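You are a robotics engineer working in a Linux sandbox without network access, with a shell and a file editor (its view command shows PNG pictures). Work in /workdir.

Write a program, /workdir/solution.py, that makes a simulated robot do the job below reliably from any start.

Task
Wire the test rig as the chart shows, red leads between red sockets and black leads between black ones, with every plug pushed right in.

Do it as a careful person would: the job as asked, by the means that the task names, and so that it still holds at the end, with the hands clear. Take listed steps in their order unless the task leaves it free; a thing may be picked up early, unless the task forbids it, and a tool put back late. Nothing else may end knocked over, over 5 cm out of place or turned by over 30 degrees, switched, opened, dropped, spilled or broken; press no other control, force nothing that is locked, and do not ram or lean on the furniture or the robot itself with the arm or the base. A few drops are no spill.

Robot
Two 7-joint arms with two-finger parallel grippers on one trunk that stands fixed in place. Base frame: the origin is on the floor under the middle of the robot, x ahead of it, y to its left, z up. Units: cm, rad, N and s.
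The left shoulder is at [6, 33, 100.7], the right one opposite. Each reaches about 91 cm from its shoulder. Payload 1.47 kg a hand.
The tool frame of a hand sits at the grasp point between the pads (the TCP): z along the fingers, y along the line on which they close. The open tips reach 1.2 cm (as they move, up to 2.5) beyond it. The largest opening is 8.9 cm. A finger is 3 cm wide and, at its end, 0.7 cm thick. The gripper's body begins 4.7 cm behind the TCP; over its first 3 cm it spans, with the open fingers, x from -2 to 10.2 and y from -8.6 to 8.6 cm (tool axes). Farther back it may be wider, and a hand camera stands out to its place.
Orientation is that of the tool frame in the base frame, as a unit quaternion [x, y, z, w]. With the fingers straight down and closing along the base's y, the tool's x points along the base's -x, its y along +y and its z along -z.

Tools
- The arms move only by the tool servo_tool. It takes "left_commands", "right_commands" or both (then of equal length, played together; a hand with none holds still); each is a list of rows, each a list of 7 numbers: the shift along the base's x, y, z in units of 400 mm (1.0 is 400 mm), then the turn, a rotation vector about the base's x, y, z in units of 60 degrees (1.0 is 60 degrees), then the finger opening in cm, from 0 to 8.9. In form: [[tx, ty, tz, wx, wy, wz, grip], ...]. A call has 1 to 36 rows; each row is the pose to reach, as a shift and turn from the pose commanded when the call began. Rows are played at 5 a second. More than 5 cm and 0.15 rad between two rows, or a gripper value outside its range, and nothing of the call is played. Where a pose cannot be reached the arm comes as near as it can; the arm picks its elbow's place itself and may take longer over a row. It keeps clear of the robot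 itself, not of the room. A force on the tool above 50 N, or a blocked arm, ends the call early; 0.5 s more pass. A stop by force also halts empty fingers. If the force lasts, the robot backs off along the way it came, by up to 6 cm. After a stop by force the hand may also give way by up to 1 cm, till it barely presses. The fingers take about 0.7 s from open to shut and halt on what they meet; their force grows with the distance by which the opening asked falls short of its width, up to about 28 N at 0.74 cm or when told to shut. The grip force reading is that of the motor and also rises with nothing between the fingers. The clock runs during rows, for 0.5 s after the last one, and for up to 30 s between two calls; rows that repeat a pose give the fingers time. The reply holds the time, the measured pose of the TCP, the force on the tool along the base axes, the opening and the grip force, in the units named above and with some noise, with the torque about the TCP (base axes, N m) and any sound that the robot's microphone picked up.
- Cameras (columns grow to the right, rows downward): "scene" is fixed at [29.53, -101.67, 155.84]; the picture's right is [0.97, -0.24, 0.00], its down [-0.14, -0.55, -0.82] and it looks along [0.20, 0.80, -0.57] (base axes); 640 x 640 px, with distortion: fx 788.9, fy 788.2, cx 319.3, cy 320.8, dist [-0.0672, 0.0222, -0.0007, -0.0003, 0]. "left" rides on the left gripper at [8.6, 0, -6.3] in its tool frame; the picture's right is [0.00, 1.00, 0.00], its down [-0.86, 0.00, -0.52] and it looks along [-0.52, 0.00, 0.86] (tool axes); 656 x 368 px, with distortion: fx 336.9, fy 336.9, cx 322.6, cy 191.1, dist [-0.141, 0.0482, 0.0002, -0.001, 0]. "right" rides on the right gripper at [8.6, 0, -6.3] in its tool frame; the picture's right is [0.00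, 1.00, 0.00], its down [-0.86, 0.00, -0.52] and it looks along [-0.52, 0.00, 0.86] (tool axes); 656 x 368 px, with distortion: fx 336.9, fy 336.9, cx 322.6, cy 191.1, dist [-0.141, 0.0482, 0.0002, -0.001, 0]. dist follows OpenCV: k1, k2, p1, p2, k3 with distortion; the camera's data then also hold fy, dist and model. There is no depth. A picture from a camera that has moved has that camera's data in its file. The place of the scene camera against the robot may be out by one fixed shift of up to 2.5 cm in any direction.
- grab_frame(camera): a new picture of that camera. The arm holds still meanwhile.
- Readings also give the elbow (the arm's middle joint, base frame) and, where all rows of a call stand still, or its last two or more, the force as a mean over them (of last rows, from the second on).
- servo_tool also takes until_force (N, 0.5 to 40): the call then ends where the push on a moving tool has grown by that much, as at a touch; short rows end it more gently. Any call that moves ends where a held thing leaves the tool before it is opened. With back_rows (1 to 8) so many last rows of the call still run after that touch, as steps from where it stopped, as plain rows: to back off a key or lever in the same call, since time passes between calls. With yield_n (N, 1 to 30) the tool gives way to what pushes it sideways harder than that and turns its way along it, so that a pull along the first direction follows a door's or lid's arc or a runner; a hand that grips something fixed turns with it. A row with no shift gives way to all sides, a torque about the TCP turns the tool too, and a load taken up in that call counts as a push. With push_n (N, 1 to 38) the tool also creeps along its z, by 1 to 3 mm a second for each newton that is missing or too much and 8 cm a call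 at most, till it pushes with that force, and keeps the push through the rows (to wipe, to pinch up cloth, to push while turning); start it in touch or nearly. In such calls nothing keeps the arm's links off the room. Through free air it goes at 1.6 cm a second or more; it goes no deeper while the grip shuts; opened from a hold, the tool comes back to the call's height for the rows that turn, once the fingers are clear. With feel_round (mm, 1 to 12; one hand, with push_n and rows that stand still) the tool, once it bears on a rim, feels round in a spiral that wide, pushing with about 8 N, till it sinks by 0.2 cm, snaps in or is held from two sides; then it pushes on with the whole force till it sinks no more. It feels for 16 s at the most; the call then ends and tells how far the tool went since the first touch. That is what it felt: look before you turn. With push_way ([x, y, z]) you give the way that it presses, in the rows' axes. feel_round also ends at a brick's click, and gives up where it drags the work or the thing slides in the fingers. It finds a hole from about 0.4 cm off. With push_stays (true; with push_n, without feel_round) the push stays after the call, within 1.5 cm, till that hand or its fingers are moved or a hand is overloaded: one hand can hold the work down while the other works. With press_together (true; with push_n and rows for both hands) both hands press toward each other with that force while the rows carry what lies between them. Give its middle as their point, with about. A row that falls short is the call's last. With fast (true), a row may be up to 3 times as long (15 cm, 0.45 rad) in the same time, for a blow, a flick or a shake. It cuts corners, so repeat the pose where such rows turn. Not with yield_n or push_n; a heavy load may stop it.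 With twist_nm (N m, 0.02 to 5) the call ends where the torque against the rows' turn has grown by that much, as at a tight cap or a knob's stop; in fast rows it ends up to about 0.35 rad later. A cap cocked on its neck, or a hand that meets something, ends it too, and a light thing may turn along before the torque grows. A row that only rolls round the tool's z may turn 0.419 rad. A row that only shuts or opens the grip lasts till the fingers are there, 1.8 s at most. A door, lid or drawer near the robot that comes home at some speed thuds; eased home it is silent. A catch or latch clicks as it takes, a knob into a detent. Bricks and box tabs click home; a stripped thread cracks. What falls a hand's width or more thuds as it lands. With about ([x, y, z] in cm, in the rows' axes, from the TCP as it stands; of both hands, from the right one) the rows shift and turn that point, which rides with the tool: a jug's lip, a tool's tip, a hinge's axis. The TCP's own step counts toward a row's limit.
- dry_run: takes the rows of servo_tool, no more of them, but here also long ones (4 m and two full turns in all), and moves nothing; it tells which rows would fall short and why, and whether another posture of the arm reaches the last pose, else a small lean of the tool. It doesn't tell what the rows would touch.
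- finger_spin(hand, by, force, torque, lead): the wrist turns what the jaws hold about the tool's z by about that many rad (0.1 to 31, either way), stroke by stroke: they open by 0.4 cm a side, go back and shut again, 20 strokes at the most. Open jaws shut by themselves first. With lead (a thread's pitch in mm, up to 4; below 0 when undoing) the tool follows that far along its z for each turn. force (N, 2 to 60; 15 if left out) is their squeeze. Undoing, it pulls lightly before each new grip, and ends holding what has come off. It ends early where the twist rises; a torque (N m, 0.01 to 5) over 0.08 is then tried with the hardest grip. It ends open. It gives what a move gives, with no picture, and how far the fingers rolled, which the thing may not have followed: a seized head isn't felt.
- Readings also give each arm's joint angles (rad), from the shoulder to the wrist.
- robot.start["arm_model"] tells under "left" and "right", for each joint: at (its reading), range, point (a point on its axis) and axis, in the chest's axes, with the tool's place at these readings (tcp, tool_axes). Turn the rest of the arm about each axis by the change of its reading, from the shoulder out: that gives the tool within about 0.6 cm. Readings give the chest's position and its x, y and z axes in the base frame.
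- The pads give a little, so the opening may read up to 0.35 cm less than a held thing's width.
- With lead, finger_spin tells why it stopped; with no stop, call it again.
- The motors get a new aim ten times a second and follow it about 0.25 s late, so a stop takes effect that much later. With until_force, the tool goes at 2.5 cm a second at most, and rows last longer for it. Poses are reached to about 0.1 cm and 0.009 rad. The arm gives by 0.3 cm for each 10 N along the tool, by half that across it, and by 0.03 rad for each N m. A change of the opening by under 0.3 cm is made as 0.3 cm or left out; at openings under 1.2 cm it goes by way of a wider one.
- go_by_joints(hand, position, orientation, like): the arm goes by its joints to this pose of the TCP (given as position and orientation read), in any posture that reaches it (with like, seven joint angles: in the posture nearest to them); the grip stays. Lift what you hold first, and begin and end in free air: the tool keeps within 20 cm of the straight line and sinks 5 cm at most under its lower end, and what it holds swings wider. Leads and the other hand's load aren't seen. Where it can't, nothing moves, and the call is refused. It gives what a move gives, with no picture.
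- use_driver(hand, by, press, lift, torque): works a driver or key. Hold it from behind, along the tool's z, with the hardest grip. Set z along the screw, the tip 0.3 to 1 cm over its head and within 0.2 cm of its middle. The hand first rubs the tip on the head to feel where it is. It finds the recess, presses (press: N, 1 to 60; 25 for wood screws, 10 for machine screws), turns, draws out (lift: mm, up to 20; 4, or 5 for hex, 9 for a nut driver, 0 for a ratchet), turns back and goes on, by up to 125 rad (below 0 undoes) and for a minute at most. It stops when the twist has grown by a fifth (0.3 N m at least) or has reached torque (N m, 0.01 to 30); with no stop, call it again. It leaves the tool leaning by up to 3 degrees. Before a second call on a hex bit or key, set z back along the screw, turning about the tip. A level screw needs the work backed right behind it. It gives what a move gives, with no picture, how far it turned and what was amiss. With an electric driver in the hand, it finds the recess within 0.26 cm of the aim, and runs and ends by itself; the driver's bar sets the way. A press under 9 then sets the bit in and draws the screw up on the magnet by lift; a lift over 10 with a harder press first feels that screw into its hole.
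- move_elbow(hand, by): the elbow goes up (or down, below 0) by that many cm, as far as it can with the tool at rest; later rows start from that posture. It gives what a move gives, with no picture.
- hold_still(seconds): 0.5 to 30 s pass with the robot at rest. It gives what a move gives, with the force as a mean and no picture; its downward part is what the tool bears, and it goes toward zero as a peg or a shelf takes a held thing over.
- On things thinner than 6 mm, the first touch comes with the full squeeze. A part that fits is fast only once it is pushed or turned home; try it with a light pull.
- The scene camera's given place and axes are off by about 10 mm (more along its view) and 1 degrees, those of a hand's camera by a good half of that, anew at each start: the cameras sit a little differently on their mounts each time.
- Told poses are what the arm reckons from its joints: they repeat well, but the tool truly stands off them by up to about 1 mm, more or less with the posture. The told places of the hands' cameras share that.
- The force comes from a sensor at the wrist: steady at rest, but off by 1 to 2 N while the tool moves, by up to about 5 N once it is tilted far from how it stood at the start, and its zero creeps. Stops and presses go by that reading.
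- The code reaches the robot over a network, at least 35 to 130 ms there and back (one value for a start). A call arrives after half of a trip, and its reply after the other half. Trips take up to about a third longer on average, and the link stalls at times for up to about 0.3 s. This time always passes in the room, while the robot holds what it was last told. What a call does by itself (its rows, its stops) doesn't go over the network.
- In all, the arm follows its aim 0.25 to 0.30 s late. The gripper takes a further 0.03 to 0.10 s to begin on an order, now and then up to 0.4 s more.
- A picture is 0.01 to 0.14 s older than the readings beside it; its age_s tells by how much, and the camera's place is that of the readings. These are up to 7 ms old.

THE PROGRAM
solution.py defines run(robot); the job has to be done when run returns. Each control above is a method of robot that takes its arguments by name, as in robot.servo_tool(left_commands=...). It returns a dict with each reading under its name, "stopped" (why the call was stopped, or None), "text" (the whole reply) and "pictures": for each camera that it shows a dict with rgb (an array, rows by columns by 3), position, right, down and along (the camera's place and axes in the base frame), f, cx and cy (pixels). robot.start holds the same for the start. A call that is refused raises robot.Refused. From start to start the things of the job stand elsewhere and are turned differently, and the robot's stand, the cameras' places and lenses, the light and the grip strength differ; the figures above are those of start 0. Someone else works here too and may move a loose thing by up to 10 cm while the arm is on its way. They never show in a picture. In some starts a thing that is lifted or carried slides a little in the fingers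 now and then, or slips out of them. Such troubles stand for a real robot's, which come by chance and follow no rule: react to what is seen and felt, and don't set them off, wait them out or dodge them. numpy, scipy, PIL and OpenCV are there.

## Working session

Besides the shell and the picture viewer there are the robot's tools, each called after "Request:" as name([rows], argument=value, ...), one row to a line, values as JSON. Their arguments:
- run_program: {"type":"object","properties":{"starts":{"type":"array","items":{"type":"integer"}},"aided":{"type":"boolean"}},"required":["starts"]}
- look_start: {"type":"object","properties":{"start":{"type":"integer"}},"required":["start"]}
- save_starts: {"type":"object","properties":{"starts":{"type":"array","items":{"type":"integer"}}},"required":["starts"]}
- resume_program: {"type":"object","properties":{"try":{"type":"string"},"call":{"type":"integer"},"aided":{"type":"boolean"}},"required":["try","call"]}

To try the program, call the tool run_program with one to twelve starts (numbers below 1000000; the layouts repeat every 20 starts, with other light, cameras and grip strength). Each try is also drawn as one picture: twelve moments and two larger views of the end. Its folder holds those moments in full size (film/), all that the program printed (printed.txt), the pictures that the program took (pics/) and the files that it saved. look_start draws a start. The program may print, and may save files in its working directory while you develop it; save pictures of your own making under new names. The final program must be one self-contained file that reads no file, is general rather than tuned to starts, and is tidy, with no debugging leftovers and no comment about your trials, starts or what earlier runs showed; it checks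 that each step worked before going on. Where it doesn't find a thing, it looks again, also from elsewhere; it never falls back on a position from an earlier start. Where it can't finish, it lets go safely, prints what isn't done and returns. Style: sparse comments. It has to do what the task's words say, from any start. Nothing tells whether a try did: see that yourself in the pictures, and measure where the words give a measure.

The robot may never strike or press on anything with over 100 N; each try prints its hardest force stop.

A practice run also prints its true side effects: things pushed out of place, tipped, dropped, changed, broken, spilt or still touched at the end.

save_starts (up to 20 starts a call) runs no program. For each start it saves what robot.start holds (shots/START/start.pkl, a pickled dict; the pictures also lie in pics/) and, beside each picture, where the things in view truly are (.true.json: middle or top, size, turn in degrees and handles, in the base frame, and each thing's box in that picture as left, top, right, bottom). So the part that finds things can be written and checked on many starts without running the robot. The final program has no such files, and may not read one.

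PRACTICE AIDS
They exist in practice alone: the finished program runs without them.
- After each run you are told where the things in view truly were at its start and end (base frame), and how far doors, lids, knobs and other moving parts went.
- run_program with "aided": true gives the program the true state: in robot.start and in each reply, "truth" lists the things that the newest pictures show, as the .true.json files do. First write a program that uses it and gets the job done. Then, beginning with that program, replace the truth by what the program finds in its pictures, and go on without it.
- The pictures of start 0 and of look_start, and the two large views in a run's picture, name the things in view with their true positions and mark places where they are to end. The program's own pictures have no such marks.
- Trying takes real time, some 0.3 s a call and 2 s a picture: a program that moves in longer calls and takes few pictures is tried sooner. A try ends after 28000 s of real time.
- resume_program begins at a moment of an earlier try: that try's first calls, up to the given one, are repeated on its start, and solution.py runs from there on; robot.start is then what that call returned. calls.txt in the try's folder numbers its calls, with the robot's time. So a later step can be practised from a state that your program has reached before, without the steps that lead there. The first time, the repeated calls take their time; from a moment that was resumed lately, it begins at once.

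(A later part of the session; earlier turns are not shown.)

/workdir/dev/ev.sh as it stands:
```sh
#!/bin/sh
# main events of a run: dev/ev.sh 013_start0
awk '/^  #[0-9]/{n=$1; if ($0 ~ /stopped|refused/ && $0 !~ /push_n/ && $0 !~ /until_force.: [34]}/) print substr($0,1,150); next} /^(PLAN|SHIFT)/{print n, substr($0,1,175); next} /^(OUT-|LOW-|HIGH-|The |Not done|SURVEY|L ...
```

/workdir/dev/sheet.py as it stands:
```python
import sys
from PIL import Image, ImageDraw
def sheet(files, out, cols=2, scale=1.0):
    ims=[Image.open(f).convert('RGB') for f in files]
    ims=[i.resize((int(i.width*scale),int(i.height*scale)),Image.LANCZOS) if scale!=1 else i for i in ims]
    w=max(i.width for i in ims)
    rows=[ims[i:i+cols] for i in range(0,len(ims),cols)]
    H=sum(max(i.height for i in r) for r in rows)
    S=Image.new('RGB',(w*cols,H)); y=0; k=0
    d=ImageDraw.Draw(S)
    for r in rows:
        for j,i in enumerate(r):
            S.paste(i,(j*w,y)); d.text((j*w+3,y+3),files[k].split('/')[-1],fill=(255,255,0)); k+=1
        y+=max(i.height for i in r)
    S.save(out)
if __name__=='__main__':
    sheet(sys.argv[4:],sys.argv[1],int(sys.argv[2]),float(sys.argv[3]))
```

```bash
cd /workdir; for r in 0 2 5 7; do grep -E '^  #[0-9]+ (servo|go_by)' runs/013_start$r/log.txt | tail -1 | cut -c1-80; ls -l --time-style=full-iso runs/013_start$r/state.pkl runs/013_start$r/log.txt | cut -c30-; done; sed -n '/^SEEN 11 /,/^SEEN 12 /p' runs/013_start0/log.txt | cut -c1-150
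```

```text
  #736 servo right n12  t1610.2 real2439 p[29.97, -46.97, 115.67] F[-0.4, 1.2, -
18 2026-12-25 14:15:06.445570958 +0000 runs/013_start0/log.txt
97 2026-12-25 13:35:04.649570958 +0000 runs/013_start0/state.pkl
  #456 servo right n11  t985.9 real1591 p[30.0, -46.95, 115.64] F[0.4, -0.2, -0.
6 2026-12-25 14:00:57.398410722 +0000 runs/013_start2/log.txt
7 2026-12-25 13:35:00.708413126 +0000 runs/013_start2/state.pkl
  #696 servo right n12  t1529.5 real2111 p[29.98, -46.98, 115.73] F[0.1, 0.0, 0.
13 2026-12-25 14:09:38.209570958 +0000 runs/013_start5/log.txt
97 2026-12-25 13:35:22.164228175 +0000 runs/013_start5/state.pkl
  #1060 servo right n11  t2702.4 real3289 p[30.01, -46.97, 115.69] F[-0.1, -0.5,
52 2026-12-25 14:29:14.259179057 +0000 runs/013_start7/log.txt
97 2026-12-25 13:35:05.791071700 +0000 runs/013_start7/state.pkl
SEEN 11 views 4 bench 74.13
      0  r[65.5   8.79 75.05][0.65 0.76 0.01]0.92 mate 1 1.5 cord 51 gap 2.0 UNDER
      1  r[60.82 14.4  74.84][0.53 0.85 0.04]0.90 mate 0 1.5 cord 51 gap 6.4 UNDER
      0  b[60.09 30.16 74.73][-0.47  0.88  0.03]0.95 mate 1 1.7 cord 29 gap 5.0 
      1  b[56.27 28.54 74.7 ][-0.4   0.91  0.  ]0.95 mate 0 1.7 cord 23 gap 9.0 
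      2  b[57.34 12.05 74.71][0.11 0.99 0.02]0.82 mate None 0.0 cord 55 gap 10.0 
   option 6.56 IN b[60.09 30.16 74.73][-0.47  0.88  0.03]0.95 left cost 4.97 grasp 2.00 barrel retreat [-0.08 -0.07  0.99] yaw 0.85
   option 7.36 WOOFER r[65.5   8.79 75.05][0.65 0.76 0.01]0.92 right cost 3.38 grasp 1.22 barrel retreat [-0.14  0.11  0.98 yaw -0.76
   option 7.60 WOOFER b[57.34 12.05 74.71][0.11 0.99 0.02]0.82 right cost 5.43 grasp 3.62 barrel retreat [-0.1  -0.01  0.99 yaw -0.76
   option 7.76 OUT b[60.09 30.16 74.73][-0.47  0.88  0.03]0.95 left cost 5.11 grasp 2.00 barrel retreat [-0.08 -0.07  0.99] yaw 0.89
   option 8.56 LOW r[65.5   8.79 75.05][0.65 0.76 0.01]0.92 right cost 2.23 grasp 1.22 barrel retreat [-0.14  0.11  0.98 yaw -0.20
   option 8.80 LOW b[57.34 12.05 74.71][0.11 0.99 0.02]0.82 right cost 4.43 grasp 3.62 barrel retreat [-0.1  -0.01  0.99 yaw -0.20
   option 9.10 IN b[56.27 28.54 74.7 ][-0.4   0.91  0.  ]0.95 left cost 2.88 grasp 0.66 barrel retreat [ 0. -0.  1.] axis  yaw 0.55
PLAN WOOFER r[65.5   8.79 75.05][0.65 0.76 0.01]0.92 right cost 3.38 grasp 1.22 barrel retreat [-0.14  0.11  0.98] axis [-0.98  0.    0.18] centre [-0
  #332 servo right n1  t747.6 real1221 p[50.32, -14.47, 100.69] F[-0.6, 0.3, 0.0] w1.94 q[-0.76 -0.55  1.28  2.26 -0.25  0.78  1.54]   
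  #333 go_by right n0  t749.8 real1223 p[57.47, -1.3, 100.62] F[-0.5, 0.4, 0.0] w1.86 q[-1.34 -0.78  1.74  1.75  0.24  0.9   2.06] dq 0.04  
  #334 go_by right n0  t751.2 real1224 p[62.96, 9.51, 87.94] F[-1.1, 0.2, 0.0] w1.86 q[-1.91 -0.99  2.2   1.22  0.72  1.03  2.61] dq 0.06  
  #335 look right 378_right.png
  #336 servo right n3 {'until_force': 4} t755.6 real1227 p[64.18, 8.72, 80.74] F[-0.7, 0.4, 0.1] w1.94 q[-1.95 -1.11  2.24  1.23  0.81  0.93  2.56]   
  #337 look right 380_right.png
NEAR r[65.5   8.79 75.05][0.65 0.76 0.01]0.92 -> r[65.49  8.77 74.99][0.66 0.75 0.07]0.95
  #338 servo right n7 {'until_force': 3} t759.2 real1232 p[64.54, 8.27, 76.9] F[-0.5, 0.4, 0.7] w1.86 q[-1.96 -1.14  2.3   1.28  0.85  0.81  2.52]  st
TOUCH True [-0.2  -0.06  1.  ]
  #339 servo right n1  t760.0 real1233 p[64.53, 8.26, 76.99] F[-0.8, 0.1, -0.2] w1.86 q[-1.96 -1.14  2.3   1.28  0.85  0.81  2.52]   
  #340 servo right n1  t760.9 real1235 p[64.54, 8.26, 77.02] F[-0.8, 0.1, 0.0] w1.29 q[-1.96 -1.14  2.3   1.28  0.85  0.81  2.52]   
  #341 servo right n2 {'until_force': 5.0} t762.7 real1239 p[63.97, 8.52, 79.87] F[-0.6, 0.2, -0.3] w1.29 q[-1.93 -1.09  2.26  1.3   0.83  0.85  2.53]
  #342 servo right n7 {'until_force': 5.0} t766.9 real1250 p[64.1, 8.47, 88.96] F[-0.7, 0.1, -0.3] w1.29 q[-1.92 -0.97  2.19  1.25  0.75  1.    2.57] 
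  #343 servo right n7 {'until_force': 5.0} t770.9 real1264 p[60.07, 1.01, 88.92] F[-0.6, 0.4, 0.1] w1.29 q[-1.72 -0.98  2.04  1.42  0.4   1.1   2.33] 
  #344 servo right n6 {'until_force': 5.0} t774.9 real1274 p[56.22, -6.74, 88.82] F[-0.8, 0.4, -0.1] w1.29 q[-1.43 -1.03  1.9   1.78  0.08  0.95  2.1 
  #345 servo right n4 {'until_force': 5.0} t777.7 real1281 p[60.1, -10.35, 89.61] F[-0.8, 0.1, -0.5] w1.29 q[-1.45 -1.17  1.87  1.82 -0.1   0.82  1.95
  #346 servo right n4 {'until_force': 5.0} t780.5 real1289 p[64.04, -14.22, 90.28] F[-0.7, 0.4, -0.3] w1.29 q[-1.46 -1.34  1.81  1.94 -0.29  0.55  1.8
  #347 servo right n1 {'until_force': 5.0} t781.7 real1292 p[64.17, -14.21, 88.79] F[-0.5, 0.4, -0.5] w1.29 q[-1.48 -1.35  1.84  1.92 -0.31  0.56  1.9
  #348 look right 391_right.png
HELD [0.11 0.08 0.22] [-0.99  0.    0.15] 0.03 [0.95 0.73 0.63] [ 0.03 -0.1   0.  ] 1.11
  #349 servo right n19 {'until_force': 4} t785.6 real1303 p[64.0, -14.08, 85.13] F[-1.2, -0.6, 0.8] w1.29 q[-1.49 -1.44  1.89  1.89 -0.29  0.58  1.96]
FIRST [ 0.06 -0.07 -0.52]
  #350 servo right n8 {'push_n': 25, 'feel_round': 4, 'about': [1.6180933906279737, -1.7150455073526134, -2.9628570684478293]} t794.7 real1326 p[63.89
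PUSHED 1.28 False
  #351 servo right n1  t796.0 real1329 p[63.89, -14.26, 84.37] F[-0.6, 0.7, 0.1] w1.94 q[-1.47 -1.46  1.88  1.94 -0.27  0.49  1.97]   
  #352 servo right n1  t796.8 real1330 p[63.89, -14.27, 84.74] F[-0.6, 0.6, 0.0] w1.94 q[-1.47 -1.45  1.88  1.94 -0.27  0.48  1.97]   
  #353 servo right n1  t797.8 real1331 p[63.9, -14.27, 84.75] F[-0.4, 0.5, 0.0] w1.25 q[-1.47 -1.45  1.88  1.94 -0.27  0.49  1.96]   
  #354 servo right n8 {'push_n': 25, 'feel_round': 4, 'about': [1.6734136310303727, -1.537314342952515, -3.4151083944085157]} t809.9 real1356 p[63.93,
PUSHED 1.84 True
  #355 servo right n1  t810.9 real1357 p[63.93, -14.24, 84.21] F[-0.5, 0.9, 0.2] w1.94 q[-1.47 -1.49  1.88  1.92 -0.24  0.51  1.96]   
  #356 servo right n2 {'until_force': 4} t812.5 real1358 p[62.07, -12.5, 84.47] F[-0.7, 0.6, 0.1] w1.94 q[-1.41 -1.47  1.88  1.93 -0.23  0.55  1.96]  
  #357 servo right n7 {'until_force': 4} t814.9 real1360 p[60.17, -10.56, 87.51] F[-0.7, 0.6, 0.1] w1.94 q[-1.6  -0.75  2.04  1.97 -0.09  0.6   1.47] 
  #358 servo right n9 {'until_force': 4} t820.4 real1364 p[57.96, -8.56, 99.57] F[-0.6, 1.0, 0.2] w1.94 q[-1.4  -0.56  1.86  1.87 -0.2   0.88  1.43]  
  #359 servo right n1  t821.8 real1365 p[57.96, -8.54, 99.55] F[-0.6, 0.9, 0.0] w8.89 q[-1.4  -0.56  1.86  1.87 -0.2   0.88  1.43]   
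  #360 servo right n6  t823.6 real1366 p[49.56, -6.48, 100.51] F[-0.2, 0.8, 0.0] w8.89 q[-0.37 -0.41  0.94  2.49 -0.43  0.21  1.07]   
  #361 look right 405_right.png
  #362 servo right n4  t825.4 real1368 p[61.27, -6.7, 102.27] F[-0.5, 0.5, -0.1] w8.89 q[-0.28  0.29  0.84  1.74 -0.41  0.9   0.73]   
  #363 look right 407_right.png
  #364 servo right n4  t826.9 real1370 p[61.61, 8.38, 102.38] F[-0.6, 0.3, 1.1] w8.89 q[ 0.14  0.64  0.8   1.27 -0.63  1.11  0.56]   
  #365 look right 409_right.png
  #366 servo right n5  t828.8 real1372 p[49.08, 10.01, 100.69] F[-0.6, 1.2, -0.2] w8.89 q[ 0.36  0.25  0.67  1.86 -1.05  0.95  1.54]   
  #367 look right 411_right.png
ARCH black HIGH [] NOT FOLLOWED
SEEN 12 views 4 bench 74.13
```

```bash
cd /workdir; sed -n '/^SEEN 8 /,/^SEEN 9 /p' runs/013_start0/log.txt | grep -v option | sed -n '18,42p' | cut -c1-135;  sed -n '/^SEEN 15 /,/^SEEN 16 /p' runs/013_start0/log.txt | grep -v option | sed -n '30,62p' | cut -c1-200 | sed 's/about.*\]} //'; grep -A22 -E '^  #600 ' runs/013_start0/log.txt | grep -E "HELD|look|TRACK"
```

```text
  #249 servo left n8 {'until_force': 3} t556.4 real887 p[51.13, 26.68, 76.69] F[-0.5, 0.4, 0.8] w2.96 q[ 0.63  0.45 -0.49  2.12  0.24  
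TOUCH True [-0.27  0.09  1.  ]
  #250 servo left n1  t557.1 real887 p[51.13, 26.69, 76.81] F[-0.4, 0.3, 0.5] w2.96 q[ 0.63  0.45 -0.49  2.12  0.24  0.82 -0.34]   
  #251 servo left n1  t558.3 real889 p[51.12, 26.7, 76.81] F[-0.4, 0.3, 0.5] w1.29 q[ 0.63  0.45 -0.49  2.12  0.24  0.82 -0.34]   
  #252 servo left n2 {'until_force': 5.0} t560.3 real894 p[51.12, 26.72, 79.78] F[-0.1, 0.4, 0.1] w1.29 q[ 0.65  0.38 -0.52  2.11  0.2 
  #253 servo left n6 {'until_force': 5.0} t563.9 real902 p[51.12, 26.68, 87.47] F[-0.2, 0.3, -0.4] w1.29 q[ 0.67  0.22 -0.55  2.05  0.0
  #254 servo left n6 {'until_force': 5.0} t566.6 real909 p[55.67, 23.84, 87.35] F[0.0, 0.5, 0.4] w1.29 q[ 0.85  0.15 -0.61  2.26 -0.35 
  #255 servo left n6 {'until_force': 5.0} t569.5 real916 p[60.2, 21.14, 87.46] F[-0.2, 0.0, 0.2] w1.29 q[ 1.22  0.39 -0.89  2.19 -0.96 
  #256 servo left n4 {'until_force': 5.0} t572.3 real922 p[63.84, 25.43, 88.18] F[-0.4, -0.5, -0.1] w1.29 q[ 1.3   0.66 -1.04  2.1  -1.
  #257 servo left n4 {'until_force': 5.0} t575.1 real929 p[67.17, 29.72, 88.79] F[-0.5, 0.1, 0.3] w1.29 q[ 1.26  0.96 -1.07  1.96 -1.12
  #258 servo left n1 {'until_force': 5.0} t576.3 real932 p[67.21, 29.71, 87.31] F[-0.1, 0.1, 0.5] w1.29 q[ 1.25  0.99 -1.06  1.95 -1.11
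  #259 look left 297_left.png
HELD [-0.83  0.2  -1.64] [-0.86  0.    0.51] 0.36 [0.5  1.74 0.5 ] [ 0.   -0.02  0.  ] 0.95
  #260 servo left n4 {'until_force': 5.0} t578.7 real937 p[69.34, 32.68, 87.86] F[-0.3, 0.0, 0.0] w1.29 q[ 0.98  0.72 -0.92  1.92 -0.95
  #261 look left 299_left.png
HELD [0.07 0.02 0.14] [-0.77  0.    0.64] 0.15 [0.13 1.71 0.35] [0.33 0.58 0.  ] 0.3
  #262 servo left n2 {'until_force': 5.0} t579.9 real941 p[69.63, 32.95, 87.8] F[-0.4, -0.3, -0.1] w1.29 q[ 0.84  0.63 -0.79  1.9  -0.8
  #263 look left 301_left.png
HELD [-0.14 -0.02 -0.2 ] [-0.84  0.    0.54] 0.12 [0.3  1.57 0.18] [ 0.58 -0.18  0.  ] 0.44
  #264 servo left n2 {'until_force': 5.0} t581.3 real945 p[69.4, 32.88, 87.93] F[-0.2, -0.3, 0.3] w1.29 q[ 0.95  0.7  -0.9   1.92 -0.94
  #265 look left 303_left.png
HELD [ 0.1  -0.2   0.21] [-0.75  0.    0.66] 0.15 [0.   1.73 0.53] [0.17 0.58 0.  ] 0.23
  #266 servo left n2 {'until_force': 5.0} t582.6 real948 p[69.86, 32.87, 87.87] F[-0.4, -0.3, 0.3] w1.29 q[ 0.81  0.62 -0.75  1.88 -0.7
  #267 servo left n14 {'until_force': 3} t588.2 real960 p[69.84, 32.93, 84.71] F[0.0, 0.1, 1.1] w1.29 q[ 0.8   0.69 -0.76  1.88 -0.78  
  #268 servo left n1  t589.1 real962 p[69.83, 32.93, 84.69] F[-0.1, 0.0, 0.6] w2.96 q[ 0.8   0.69 -0.76  1.88 -0.78  0.45  1.83]   
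  #489 servo left n1 {'until_force': 5.0} t1092.9 real1731 p[72.33, 14.8, 87.34] F[-1.3, -0.3, 0.2] w1.29 q[ 1.22  0.94 -1.02  1.77 -0.51  0.3   1.66]   
  #490 look left 539_left.png
HELD [0.07 0.06 0.15] [-0.76  0.    0.65] 0.14 [0.29 1.56 0.67] [0.45 0.48 0.  ] 0.43
  #491 servo left n2 {'until_force': 5.0} t1094.2 real1735 p[72.48, 14.86, 87.21] F[-0.9, -0.3, 0.3] w1.29 q[ 1.07  0.82 -0.85  1.73 -0.45  0.39  1.48]   
  #492 look left 541_left.png
HELD [-0.02  0.04 -0.03] [-0.75  0.    0.66] 0.01 [0.44 1.44 0.66] [0.05 0.05 0.  ] 0.85
  #493 servo left n19 {'until_force': 4} t1096.2 real1739 p[71.21, 14.06, 85.84] F[0.0, -0.6, 2.1] w1.29 q[ 1.11  0.83 -0.87  1.77 -0.45  0.36  1.53]  stopped in row 5 (left hand): the force on the to
FIRST [ 0.2  -0.01  1.57]
  #494 servo left n5 {'until_force': 14} t1097.8 real1743 p[71.14, 14.15, 88.4] F[-1.0, -0.1, 0.5] w1.29 q[ 1.13  0.77 -0.87  1.77 -0.46  0.4   1.49]   
  #495 servo left n2 {'until_force': 5.0} t1099.2 real1746 p[72.58, 15.0, 87.21] F[-1.2, -0.3, 0.3] w1.29 q[ 1.06  0.81 -0.85  1.73 -0.44  0.38  1.48]   
  #496 look left 546_left.png
HELD [-0.02 -0.06 -0.04] [-0.76  0.    0.64] 0.02 [0.   1.44 0.65] [-0.03 -0.45  0.  ] 0.46
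  #497 servo left n19 {'until_force': 4} t1103.0 real1755 p[71.05, 13.94, 84.04] F[-0.2, -1.0, 1.2] w1.29 q[ 1.13  0.88 -0.87  1.76 -0.45  0.35  1.56]  stopped in row 12 (left hand): the force on the 
FIRST [ 0.04 -0.03 -0.23]
  #498 servo left n8 {'push_n': 25, 'feel_round': 4, 't1109.2 real1774 p[71.19, 14.12, 83.4] F[1.0, -0.3, 1.4] w1.29 q[ 1.17  0.
PUSHED 0.87 False
  #499 servo left n1  t1110.2 real1777 p[71.17, 14.04, 83.42] F[-0.7, -1.6, 1.6] w1.94 q[ 1.17  0.94 -0.93  1.77 -0.46  0.31  1.62]   
  #500 servo left n1  t1111.0 real1780 p[71.13, 14.07, 83.73] F[-0.4, -1.0, 0.4] w1.94 q[ 1.17  0.93 -0.93  1.78 -0.46  0.31  1.62]   
  #501 servo left n1  t1112.0 real1783 p[71.15, 14.14, 83.74] F[-0.7, 0.1, 0.7] w0.0 q[ 1.17  0.93 -0.93  1.78 -0.46  0.31  1.62]   
  #502 servo left n8 {'push_n': 25, 'feel_round': 4, 't1130.0 real1838 p[70.84, 14.15, 82.49] F[1.4, -3.2, 8.8] w0.0 q[ 1.18  
PUSHED 2.18 False
  #503 servo left n1  t1131.4 real1843 p[70.81, 13.99, 82.56] F[-0.6, -2.5, 2.8] w1.82 q[ 1.19  0.97 -0.94  1.79 -0.44  0.29  1.65]   
  #504 servo left n1  t1132.1 real1846 p[70.69, 14.17, 82.55] F[0.8, -4.2, 4.4] w1.86 q[ 1.18  0.96 -0.93  1.79 -0.44  0.3   1.64]   
  #505 servo left n1  t1133.1 real1850 p[70.67, 14.49, 82.46] F[-0.6, -1.3, 5.5] w0.0 q[ 1.19  0.96 -0.94  1.79 -0.44  0.29  1.64]   
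  #506 servo left n8 {'push_n': 32, 'feel_round': 4, 't1136.0 real1857 p[70.57, 14.58, 82.48] F[-0.8, -0.8, 2.2] w0.0 q[ 1.19 
PUSHED 2.59 False
  #507 servo left n5 {'until_force': 14} t1137.6 real1861 p[70.62, 14.53, 84.97] F[0.3, -0.2, 0.6] w0.0 q[ 1.2   0.91 -0.96  1.81 -0.44  0.32  1.61]   
  #508 servo left n3 {'until_force': 5.0} t1139.6 real1864 p[72.58, 14.95, 88.06] F[-0.6, 0.3, 0.9] w0.0 q[ 1.1   0.82 -0.88  1.73 -0.42  0.38  1.47]   
  #509 servo left n1  t1140.6 real1865 p[72.58, 14.92, 88.11] F[-0.4, 0.3, 0.8] w3.0 q[ 1.1   0.82 -0.88  1.73 -0.42  0.38  1.47]   
OUT-IN, black: a plug slipped out of the fingers
  #510 servo left n1 {'until_force': 5.0} t1141.6 real1866 p[72.58, 14.93, 88.1] F[-0.5, 0.3, 0.7] w3.0 q[ 1.1   0.82 -0.88  1.73 -0.42  0.38  1.47]   
  #511 servo left n4 {'until_force': 5.0} t1144.4 real1867 p[72.56, 14.9, 93.46] F[-0.4, -0.2, 1.1] w3.0 q[ 1.11  0.72 -0.9   1.71 -0.43  0.47  1.4 ]   
  #512 servo left n1  t1145.5 real1867 p[72.56, 14.9, 93.48] F[-0.5, -0.1, 1.0] w8.85 q[ 1.11  0.72 -0.9   1.71 -0.43  0.47  1.4 ]   
  #601 look left 654_left.png
HELD [0.1  0.2  0.26] [-0.7   0.    0.71] 0.2 [0.42 1.69 0.61] [0.55 0.03 0.  ] 0.53
  #603 look left 656_left.png
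HELD [-0.13  0.18 -0.23] [-0.83  0.    0.56] 0.19 [0.58 1.63 0.49] [-0.08  0.    0.  ] 1.09
  #605 look left 658_left.png
HELD [ 0.09 -0.1   0.26] [-0.7   0.    0.72] 0.2 [0.21 1.63 0.63] [ 0.58 -0.17  0.  ] 0.53
  #607 look left 660_left.png
HELD [-0.12  0.14 -0.22] [-0.82  0.    0.57] 0.19 [0.61 1.61 0.4 ] [-0.08  0.03  0.  ] 1.1
  #616 look left 669_left.png
```

```bash
cd /workdir; P=runs/013_start0/pics; sed -n '/^SEEN 15 /,/^SEEN 16 /p' runs/013_start0/log.txt | grep -B1 HELD | head -4; python3 dev/sheet.py v/a.png 2 1 $P/297_left.png $P/301_left.png $P/539_left.png $P/656_left.png
```

```text
  #486 look left 535_left.png
HELD [-0.74 -0.12 -1.49] [-0.89  0.    0.45] 0.29 [0.   1.6  0.58] [-0.05  0.12  0.  ] 0.58
--
  #488 look left 537_left.png
```

View /workdir/v/a.png

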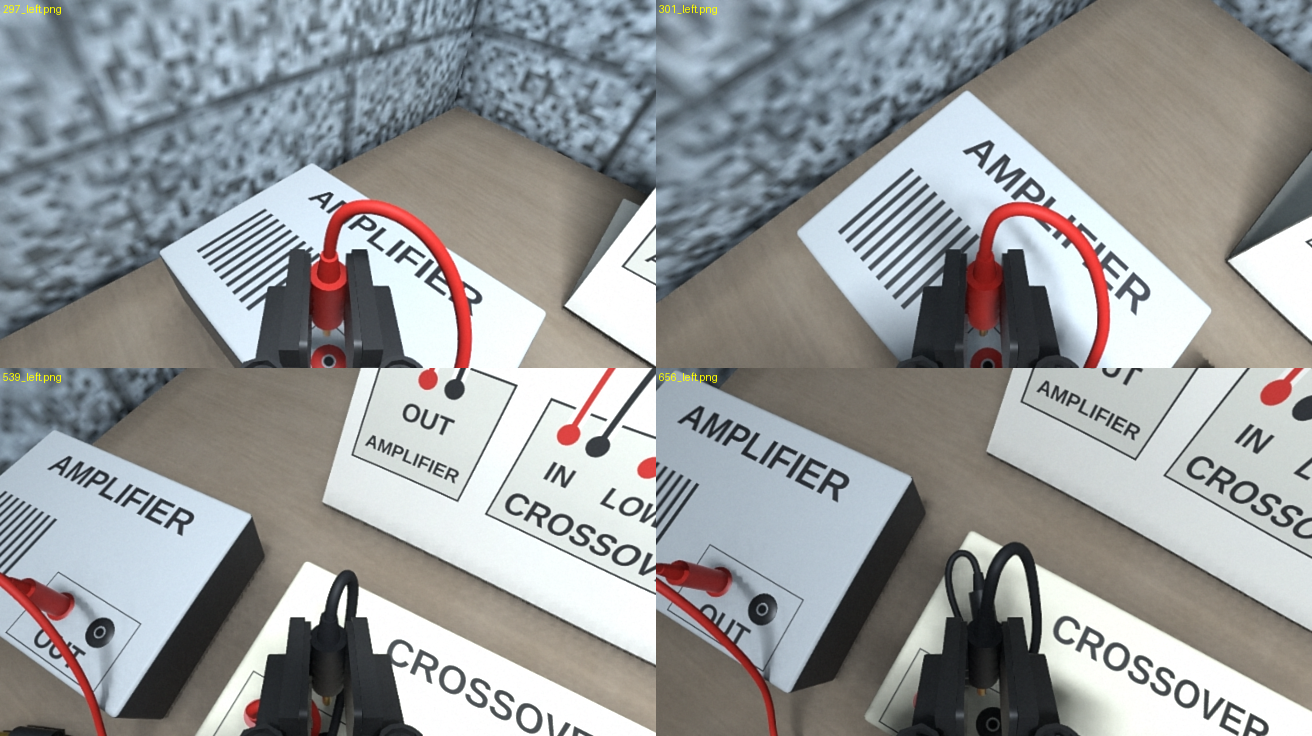

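```bash
cd /workdir; sed -i 's/substr(\$0,1,175)/substr($0,1,112)/; s/substr(\$0,1,150)/substr($0,1,110)/; s/substr(\$0,1,170)/substr($0,1,120)/' dev/ev.sh; for r in 2 5 7; do echo "=== $r"; dev/ev.sh 013_start$r; done
```

```text
=== 2
#21 SURVEY (48.9275268356394,) 74.04743247945325 [ 0.51  0.21 -0.03  0.   -0.    0.  ] [ 0.08 -0.22 -0.36 -0.    0.    0.01]
[#21 seen 1] #21 PLAN TWEETER r[ 47.81 -20.7   74.71][ 0.28  0.96 -0.06]0.92 right cost 2.14 grasp 0.00 barrel retreat [0.01 0.05
[#54 seen 2] #54 PLAN HIGH r[ 46.64 -21.11  74.77][-0.7   0.71 -0.05]0.95 right cost 0.90 grasp 0.00 barrel retreat [-0.04  0.04 
[#85 seen 3] #85 PLAN TWEETER b[45.88  2.25 75.68][-0.03  1.    0.  ]0.74 right cost 1.92 grasp 0.46 barrel retreat [0.29 0.01 0.
#96 HIGH-TWEETER, black: the fingers closed to 0.0 cm, which is not the width of the barrel
[#107 seen 4] #107 PLAN TWEETER b[ 57.5  -16.81  74.69][-0.19  0.98 -0.01]0.86 right cost 3.96 grasp 1.56 barrel retreat [-0.1  -0.
[#139 seen 5] #139 PLAN HIGH b[ 54.02 -19.6   74.64][-0.38  0.93 -0.02]0.91 right cost 0.85 grasp 0.00 barrel retreat [-0.01  0.02 
[#172 seen 6] #172 PLAN WOOFER b[49.52  3.   74.67][-0.03  1.    0.02]0.92 right cost 1.93 grasp 0.66 barrel retreat [-0.   -0.02  
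[#205 seen 7] #205 PLAN LOW b[50.47 -6.91 74.65][-0.49  0.87  0.01]0.92 right cost 1.44 grasp 0.66 barrel retreat [ 0.01 -0.01  1. 
[#237 seen 8] #237 PLAN WOOFER r[58.62 12.49 74.77][-0.05  1.    0.01]0.93 right cost 2.63 grasp 1.56 barrel retreat [-0.18 -0.02  
[#269 seen 9] #269 PLAN LOW r[56.22 -0.3  74.78][-0.15  0.99 -0.07]0.91 right cost 0.79 grasp 0.20 barrel retreat [-0.11  0.06  0.9
[#302 seen 10] #302 PLAN IN r[48.98 32.61 74.64][0.19 0.98 0.02]0.90 left cost 3.62 grasp 0.66 barrel retreat [-0.   -0.02  1.  ] ax
[#338 seen 11] #338 PLAN OUT r[48.54 24.31 74.82][-0.7   0.71 -0.01]0.97 left cost 4.15 grasp 1.45 barrel retreat [-0.08 -0.06  0.99
[#370 seen 12] #370 PLAN IN b[58.05 35.72 74.63][0.21 0.98 0.  ]0.92 left cost 3.39 grasp 0.84 barrel retreat [-0. -0.  1.] axis [-0
[#405 seen 13] #405 PLAN OUT b[54.94 26.91 74.65][-0.33  0.94 -0.  ]0.93 left cost 3.26 grasp 1.12 barrel retreat [-0.  0.  1.] axis
[#438 seen 14] [#446 seen 15] [#455 seen 16] === 5
#30 SURVEY (54.32222183375001,) 73.99610531126483 [-0.18 -0.48 -0.85 -0.   -0.01  0.01] [-0.2   0.39  0.35  0.01  0.    0.  
[#30 seen 1] #30 PLAN WOOFER r[41.16  4.17 74.81][ 0.56  0.83 -0.01]0.88 left cost 1.70 grasp 0.00 barrel retreat [0.   0.01 1.  
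[#65 seen 2] #65 PLAN LOW r[38.09  4.56 74.84][-0.26  0.97 -0.01]0.93 left cost 2.20 grasp 0.00 barrel retreat [-0.    0.01  1.  
[#98 seen 3] #98 PLAN TWEETER r[ 29.09 -19.36  74.58][-0.24  0.97  0.01]0.91 left cost 3.77 grasp 1.24 barrel retreat [ 0.   -0.0
[#131 seen 4] #131 PLAN HIGH r[ 33.43 -18.86  74.58][-0.72  0.7  -0.04]0.88 right cost 1.51 grasp 0.00 barrel retreat [-0.03  0.02 
[#162 seen 5] #162 PLAN WOOFER b[32.18 17.42 74.72][0.21 0.98 0.04]0.88 left cost 2.47 grasp 0.00 barrel retreat [-0.01 -0.04  1.  
[#196 seen 6] #196 PLAN LOW b[32.42  4.82 74.65][-0.43  0.9   0.02]0.88 right cost 1.43 grasp 0.00 barrel retreat [ 0.01 -0.02  1. 
[#230 seen 7] #230 PLAN HIGH b[39.98 -9.36 74.77][-0.55  0.81 -0.21]0.83 right cost 4.46 grasp 2.06 barrel retreat [-0.33  0.02  0.
[#263 seen 8] #263 SHIFT b[42.53 -8.15 74.54][0.15 0.99 0.01]0.78 right cost 0.99 grasp 0.89 ends retreat [-0.24  0.02  0.97] axis 
#273 LAY [37.62 -8.24 74.65] 1.57
[#292 seen 9] #292 PLAN TWEETER b[37.76 -8.12 74.57][-0.32  0.95 -0.02]0.84 left cost 3.67 grasp 0.24 barrel retreat [-0.01  0.02  
[#327 seen 10] #327 SHIFT r[35.21 32.9  74.72][-0.45  0.89 -0.02]0.87 left cost 0.50 grasp 0.00 barrel retreat [-0.01  0.02  1.  ] a
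#338 LAY [35.12 32.74 74.65] 2.09
[#358 seen 11] #358 PLAN IN r[31.48 30.95 74.9 ][-0.46  0.89 -0.02]0.92 right cost 4.22 grasp 0.40 barrel retreat [-0.01  0.02  1.  
[#393 seen 12] #393 PLAN OUT r[36.89 32.78 74.85][-0.6   0.8  -0.04]0.92 left cost 4.77 grasp 0.00 barrel retreat [-0.02  0.03  1.  
[#428 seen 13] #428 SHIFT b[41.24 47.35 74.68][-0.24  0.97  0.02]0.87 left cost 3.19 grasp 1.78 ends retreat [-0.34 -0.1   0.94] axi
#429 OUT-IN, black: the arm found no way to a plug
[#438 seen 14] #438 SHIFT b[41.26 47.38 74.59][-0.24  0.97  0.03]0.87 left cost 4.11 grasp 1.66 ends retreat [-0.34 -0.12  0.93] axi
#447 LAY [37.62 38.27 74.65] 1.05
[#465 seen 15] #465 SHIFT b[37.69 39.99 74.68][ 0.05  1.   -0.03]0.68 left cost 1.12 grasp 0.01 barrel retreat [0.   0.03 1.  ] axis
#474 OUT-IN, black: a plug is no longer where it was seen
[#487 seen 16] #487 PLAN IN b[37.66 38.65 75.78][-0.23  0.96  0.18]0.66 left cost 5.39 grasp 0.12 barrel retreat [ 0.04 -0.17  0.98]
[#522 seen 17] #522 PLAN OUT b[40.14 35.38 74.68][-0.25  0.97  0.01]0.92 right cost 9.16 grasp 1.10 barrel retreat [-0.1  -0.03  0.9
#536 LAY [37.62 34.5  74.65] 1.57
#540 OUT-IN, black: a plug could not be carried to its socket (the arm fell short)
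#561 PLAN OUT b[39.94 34.55 74.71][-0.32  0.94 -0.08]0.92 left cost 7.40 grasp 0.98 barrel retreat [-0.03  0.07  1.  
#563   # refused go_by_joints it found no way there; nothing moved
#563 OUT-IN, black: the arm found no way to a plug
#566 SHIFT b[39.94 34.55 74.71][-0.32  0.94 -0.08]0.92 left cost 2.09 grasp 0.73 ends retreat [-0.03  0.07  1.  ] axi
#570   # refused go_by_joints it found no way there; nothing moved
#570 OUT-IN, black: the arm found no way to a plug
[#585 seen 18] #585 PLAN OUT b[39.97 34.46 74.69][-0.32  0.95 -0.03]0.90 right cost 11.87 grasp 3.01 barrel retreat [-0.25 -0.05  0.
#589   # refused go_by_joints it found no way there; nothing moved
#589 OUT-IN, black: the arm found no way to a plug
[#598 seen 19] #598 SHIFT b[39.97 34.44 74.74][-0.32  0.95 -0.05]0.91 left cost 2.90 grasp 0.76 ends retreat [-0.02  0.04  1.  ] axi
#609 LAY [37.62 34.48 74.65] 2.09
[#629 seen 20] #629 PLAN OUT b[37.6  34.56 74.61][-0.48  0.88  0.01]0.92 right cost 10.61 grasp 1.58 barrel retreat [-0.08 -0.06  0.
#633   # refused go_by_joints it found no way there; nothing moved
#633 OUT-IN, black: the arm found no way to a plug
[#642 seen 21] #642 PLAN OUT b[37.59 34.57 74.66][-0.47  0.88  0.01]0.91 left cost 10.30 grasp 2.06 barrel retreat [ 0.   -0.01  1. 
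[#677 seen 22] [#685 seen 23] [#695 seen 24] === 7
#21 SURVEY (49.121798902960336,) 74.04777940830563 [ 0.01  0.37 -0.57  0.01  0.01 -0.  ] [ 0.27  0.54  0.09  0.   -0.    0.0
[#21 seen 1] #21 PLAN TWEETER r[ 30.04 -19.24  74.75][-0.01  1.   -0.05]0.97 left cost 3.52 grasp 0.44 barrel retreat [-0.1   0.0
[#57 seen 2] #57 PLAN HIGH r[ 28.12 -22.2   74.77][-0.66  0.75  0.  ]0.95 right cost 2.44 grasp 0.00 barrel retreat [ 0. -0.  1.]
[#89 seen 3] #89 PLAN WOOFER b[28.65  0.91 74.63][0.33 0.94 0.01]0.91 left cost 3.18 grasp 0.66 barrel retreat [-0.   -0.01  1.  
[#123 seen 4] #123 PLAN LOW b[28.63 -8.72 74.65][-0.64  0.77 -0.01]0.93 left cost 4.41 grasp 1.44 barrel retreat [0.07 0.07 1.  ] a
[#154 seen 5] #154 SHIFT b[ 37.5  -20.37  74.59][-0.06  1.   -0.01]0.89 left cost 2.09 grasp 0.80 ends retreat [-0.12  0.01  0.99] 
#163 LAY [ 29.27 -20.32  74.7 ] 1.57
[#182 seen 6] #182 PLAN HIGH b[ 33.15 -20.57  74.65][ 0.12  0.99 -0.01]0.90 right cost 2.53 grasp 0.00 barrel retreat [-0.    0.01 
#183 HIGH-TWEETER, black: the arm found no way to a plug
[#192 seen 7] #192 PLAN TWEETER b[ 29.1  -20.37  74.62][-0.17  0.99  0.02]0.92 left cost 4.88 grasp 0.72 barrel retreat [ 0.   -0.0
[#227 seen 8] #227 PLAN HIGH b[ 33.29 -19.98  74.66][-0.38  0.93 -0.02]0.89 right cost 2.51 grasp 0.00 barrel retreat [-0.01  0.02 
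[#258 seen 9] #258 PLAN WOOFER r[34.23 11.97 74.66][ 0.05  1.   -0.  ]0.93 right cost 2.37 grasp 0.00 barrel retreat [-0.  0.  1.] 
[#291 seen 10] #291 SHIFT r[40.45  6.01 74.78][-0.02  1.   -0.05]0.83 right cost 3.18 grasp 2.94 cord retreat [-0.19  0.31  0.93] ax
#297 LAY [ 31.77 -13.64  74.7 ] 1.57
[#317 seen 11] #317 PLAN LOW r[37.28  1.26 74.79][-0.01  1.   -0.05]0.95 right cost 3.48 grasp 1.51 barrel retreat [-0.18  0.05  0.9
#330 LAY [31.77  9.3  74.7 ] 2.09
#337 LOW-WOOFER, red: a plug could not be carried to its socket (the arm fell short)
[#348 seen 12] #348 PLAN LOW r[32.32  8.06 74.81][-0.38  0.93 -0.03]0.94 right cost 1.80 grasp 0.02 barrel retreat [-0.01  0.02  1. 
#362 LAY [31.77 10.4  74.7 ] 2.09
#369 LOW-WOOFER, red: a plug could not be carried to its socket (the arm fell short)
[#380 seen 13] #380 PLAN LOW r[32.64  8.9  74.69][-0.4   0.92 -0.02]0.94 right cost 3.19 grasp 0.96 barrel retreat [-0.01  0.02  1. 
#394 LAY [31.77 10.38 74.7 ] 2.09
#401 LOW-WOOFER, red: a plug could not be carried to its socket (the arm fell short)
[#412 seen 14] #412 PLAN LOW r[32.46  8.78 74.74][-0.42  0.91 -0.03]0.95 right cost 5.00 grasp 2.11 barrel retreat [0.15 0.1  0.98] 
#426 LAY [31.77 10.   74.7 ] 2.09
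#433 LOW-WOOFER, red: a plug could not be carried to its socket (the arm fell short)
[#444 seen 15] #444 PLAN LOW r[32.54  8.79 74.79][-0.42  0.91 -0.05]0.93 right cost 5.38 grasp 2.11 barrel retreat [-0.11  0.    0.9
[#476 seen 16] #476 SHIFT b[38.13 37.7  74.62][-0.24  0.97  0.02]0.93 left cost 1.19 grasp 0.70 ends retreat [ 0.   -0.02  1.  ] axi
#485 LAY [31.77 36.62 74.7 ] 2.09
[#503 seen 17] #503 PLAN IN r[25.59 37.   74.72][-0.32  0.95  0.01]0.93 right cost 6.34 grasp 0.00 barrel retreat [ 0.   -0.01  1.  
#508   # refused go_by_joints it found no way there; nothing moved
#508 OUT-IN, red: the arm found no way to a plug
[#519 seen 18] #519 SHIFT b[34.07 36.68 74.64][-0.23  0.97 -0.01]0.92 left cost 1.08 grasp 0.99 ends retreat [0.34 0.09 0.94] axis [
#528 LAY [34.27 36.62 74.7 ] 2.09
[#546 seen 19] #546 SHIFT b[34.16 36.48 74.66][-0.44  0.9   0.04]0.93 left cost 2.00 grasp 1.01 ends retreat [ 0.02 -0.04  1.  ] axi
#547 OUT-IN, black: the arm found no way to a plug
[#556 seen 20] #556 PLAN IN r[25.61 37.   74.74][-0.32  0.95 -0.  ]0.95 right cost 9.17 grasp 1.57 barrel retreat [-0. -0.  1.] axis
#561   # refused go_by_joints it found no way there; nothing moved
#561 OUT-IN, red: the arm found no way to a plug
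[#575 seen 21] #575 PLAN IN r[25.62 36.98 74.8 ][-0.33  0.95 -0.01]0.93 right cost 12.20 grasp 2.40 barrel retreat [-0.17 -0.05  0.9
#579   # refused go_by_joints it found no way there; nothing moved
#579 OUT-IN, red: the arm found no way to a plug
[#590 seen 22] #590 SHIFT b[34.16 36.49 74.63][-0.44  0.9   0.02]0.94 left cost 3.32 grasp 1.02 ends retreat [ 0.01 -0.02  1.  ] axi
#599 LAY [34.27 36.62 74.7 ] 2.09
[#617 seen 23] #617 SHIFT b[34.25 36.63 74.67][-0.44  0.9   0.01]0.94 left cost 3.15 grasp 0.92 ends retreat [0.22 0.09 0.97] axis [
#626 LAY [34.27 36.62 74.7 ] 2.09
[#647 seen 24] #647 SHIFT r[25.63 36.98 74.79][-0.33  0.95  0.  ]0.94 left cost 2.91 grasp 1.53 cord retreat [-0. -0.  1.] axis [-1.
#654 LAY [26.27 31.22 74.7 ] 2.09
[#674 seen 25] #674 PLAN IN r[23.37 36.57 74.75][-0.5   0.87  0.01]0.93 right cost 8.79 grasp 0.50 barrel retreat [ 0.   -0.01  1.  
#678   # refused go_by_joints it found no way there; nothing moved
#678 OUT-IN, red: the arm found no way to a plug
[#687 seen 26] #687 PLAN IN r[23.36 36.6  74.75][-0.49  0.87  0.01]0.94 right cost 12.17 grasp 2.08 barrel retreat [ 0.   -0.01  1. 
#691   # refused go_by_joints it found no way there; nothing moved
#691 OUT-IN, red: the arm found no way to a plug
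[#700 seen 27] #700 PLAN IN r[23.34 36.58 74.74][-0.49  0.87  0.01]0.93 right cost 14.82 grasp 3.24 barrel retreat [-0.15 -0.09  0.9
#705   # refused go_by_joints it found no way there; nothing moved
#705 OUT-IN, red: the arm found no way to a plug
[#714 seen 28] #714 SHIFT b[34.24 36.57 74.64][-0.46  0.89  0.01]0.94 left cost 2.61 grasp 1.46 cord retreat [-0. -0.  1.] axis [-1.
#720 OUT-IN, black: the fingers met something on their way to a plug
[#734 seen 29] #734 SHIFT r[29.54 38.41 74.76][-0.33  0.95 -0.01]0.88 left cost 2.81 grasp 1.59 cord retreat [-0. -0.  1.] axis [-1.
#742 LAY [29.27 32.25 74.7 ] 2.09
[#762 seen 30] #762 PLAN IN r[26.23 37.97 74.75][-0.46  0.89 -0.  ]0.93 right cost 14.62 grasp 1.82 barrel retreat [-0.  0.  1.] axi
#765   # refused go_by_joints it found no way there; nothing moved
#765 OUT-IN, red: the arm found no way to a plug
[#774 seen 31] #774 PLAN IN r[23.37 36.58 74.77][-0.49  0.87  0.03]0.93 right cost 16.02 grasp 4.21 barrel retreat [ 0.01 -0.02  1. 
#778   # refused go_by_joints it found no way there; nothing moved
#778 OUT-IN, red: the arm found no way to a plug
[#787 seen 32] #787 SHIFT b[34.33 36.59 74.65][-0.45  0.89  0.01]0.95 left cost 3.28 grasp 0.95 ends retreat [0.22 0.09 0.97] axis [
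#796 LAY [34.27 36.62 74.7 ] 2.09
[#814 seen 33] #814 SHIFT r[26.23 37.96 74.77][-0.46  0.89 -0.  ]0.93 left cost 3.61 grasp 0.91 ends retreat [0.1  0.06 0.99] axis [
#824 LAY [29.27 34.   74.7 ] 1.57
[#841 seen 34] #841 PLAN IN r[29.32 34.03 74.79][-0.12  0.99 -0.02]0.94 right cost 13.99 grasp 0.33 barrel retreat [-0.    0.02  1. 
#845   # refused go_by_joints it found no way there; nothing moved
#845 OUT-IN, red: the arm found no way to a plug
[#854 seen 35] #854 PLAN IN r[24.53 34.36 74.74][-0.26  0.97 -0.01]0.94 right cost 15.27 grasp 1.00 barrel retreat [-0.    0.01  1. 
#869 LAY [31.77 17.83 74.7 ] 2.09
#876 OUT-IN, red: a plug could not be carried to its socket (the arm fell short)
[#887 seen 36] #887 PLAN IN r[34.5  20.74 74.73][-0.31  0.95 -0.02]0.97 right cost 14.08 grasp 1.64 barrel retreat [-0.1  -0.01  0.9
#901 LAY [31.77 16.64 74.7 ] 2.09
#908 OUT-IN, red: a plug could not be carried to its socket (the arm fell short)
[#919 seen 37] #919 PLAN IN b[34.35 36.52 74.88][-0.46  0.88  0.14]0.91 right cost 21.26 grasp 5.88 barrel retreat [ 0.07 -0.13  0.9
#929 OUT-IN, black: the fingers met something on their way to a plug
[#942 seen 38] #942 SHIFT b[34.39 36.63 74.63][-0.44  0.9   0.02]0.94 left cost 3.06 grasp 1.09 ends retreat [ 0.01 -0.01  1.  ] axi
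#952 LAY [31.77 32.72 74.7 ] 2.09
[#970 seen 39] #970 PLAN IN b[30.66 32.18 74.59][-0.64  0.77 -0.02]0.75 right cost 16.34 grasp 1.50 barrel retreat [-0.09 -0.05  0.9
#973   # refused go_by_joints it found no way there; nothing moved
#973 OUT-IN, black: the arm found no way to a plug
[#982 seen 40] #982 PLAN IN b[30.67 32.15 74.64][-0.64  0.77  0.03]0.75 right cost 17.37 grasp 1.64 barrel retreat [ 0.02 -0.02  1. 
#985   # refused go_by_joints it found no way there; nothing moved
#985 OUT-IN, black: the arm found no way to a plug
[#994 seen 41] #994 PLAN IN b[30.67 32.17 74.64][-0.65  0.76  0.  ]0.75 right cost 20.18 grasp 3.16 barrel retreat [ 0. -0.  1.] axi
#997   # refused go_by_joints it found no way there; nothing moved
#997 OUT-IN, black: the arm found no way to a plug
[#1006 seen 42] #1006 PLAN IN b[30.67 32.17 74.63][-0.64  0.77 -0.  ]0.76 right cost 23.18 grasp 4.24 barrel retreat [-0.  0.  1.] axi
#1010   # refused go_by_joints it found no way there; nothing moved
#1010 OUT-IN, black: the arm found no way to a plug
[#1019 seen 43] #1019 PLAN IN b[30.63 32.19 74.62][-0.64  0.77  0.01]0.76 right cost 22.74 grasp 4.87 barrel retreat [ 0.01 -0.01  1. 
#1027 OUT-IN, black: a plug is no longer where it was seen
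[#1038 seen 44] [#1046 seen 45] [#1059 seen 46] #1060 Not done: the red lead from OUT to IN.
#1060 Not done: the black lead from OUT to IN.
```

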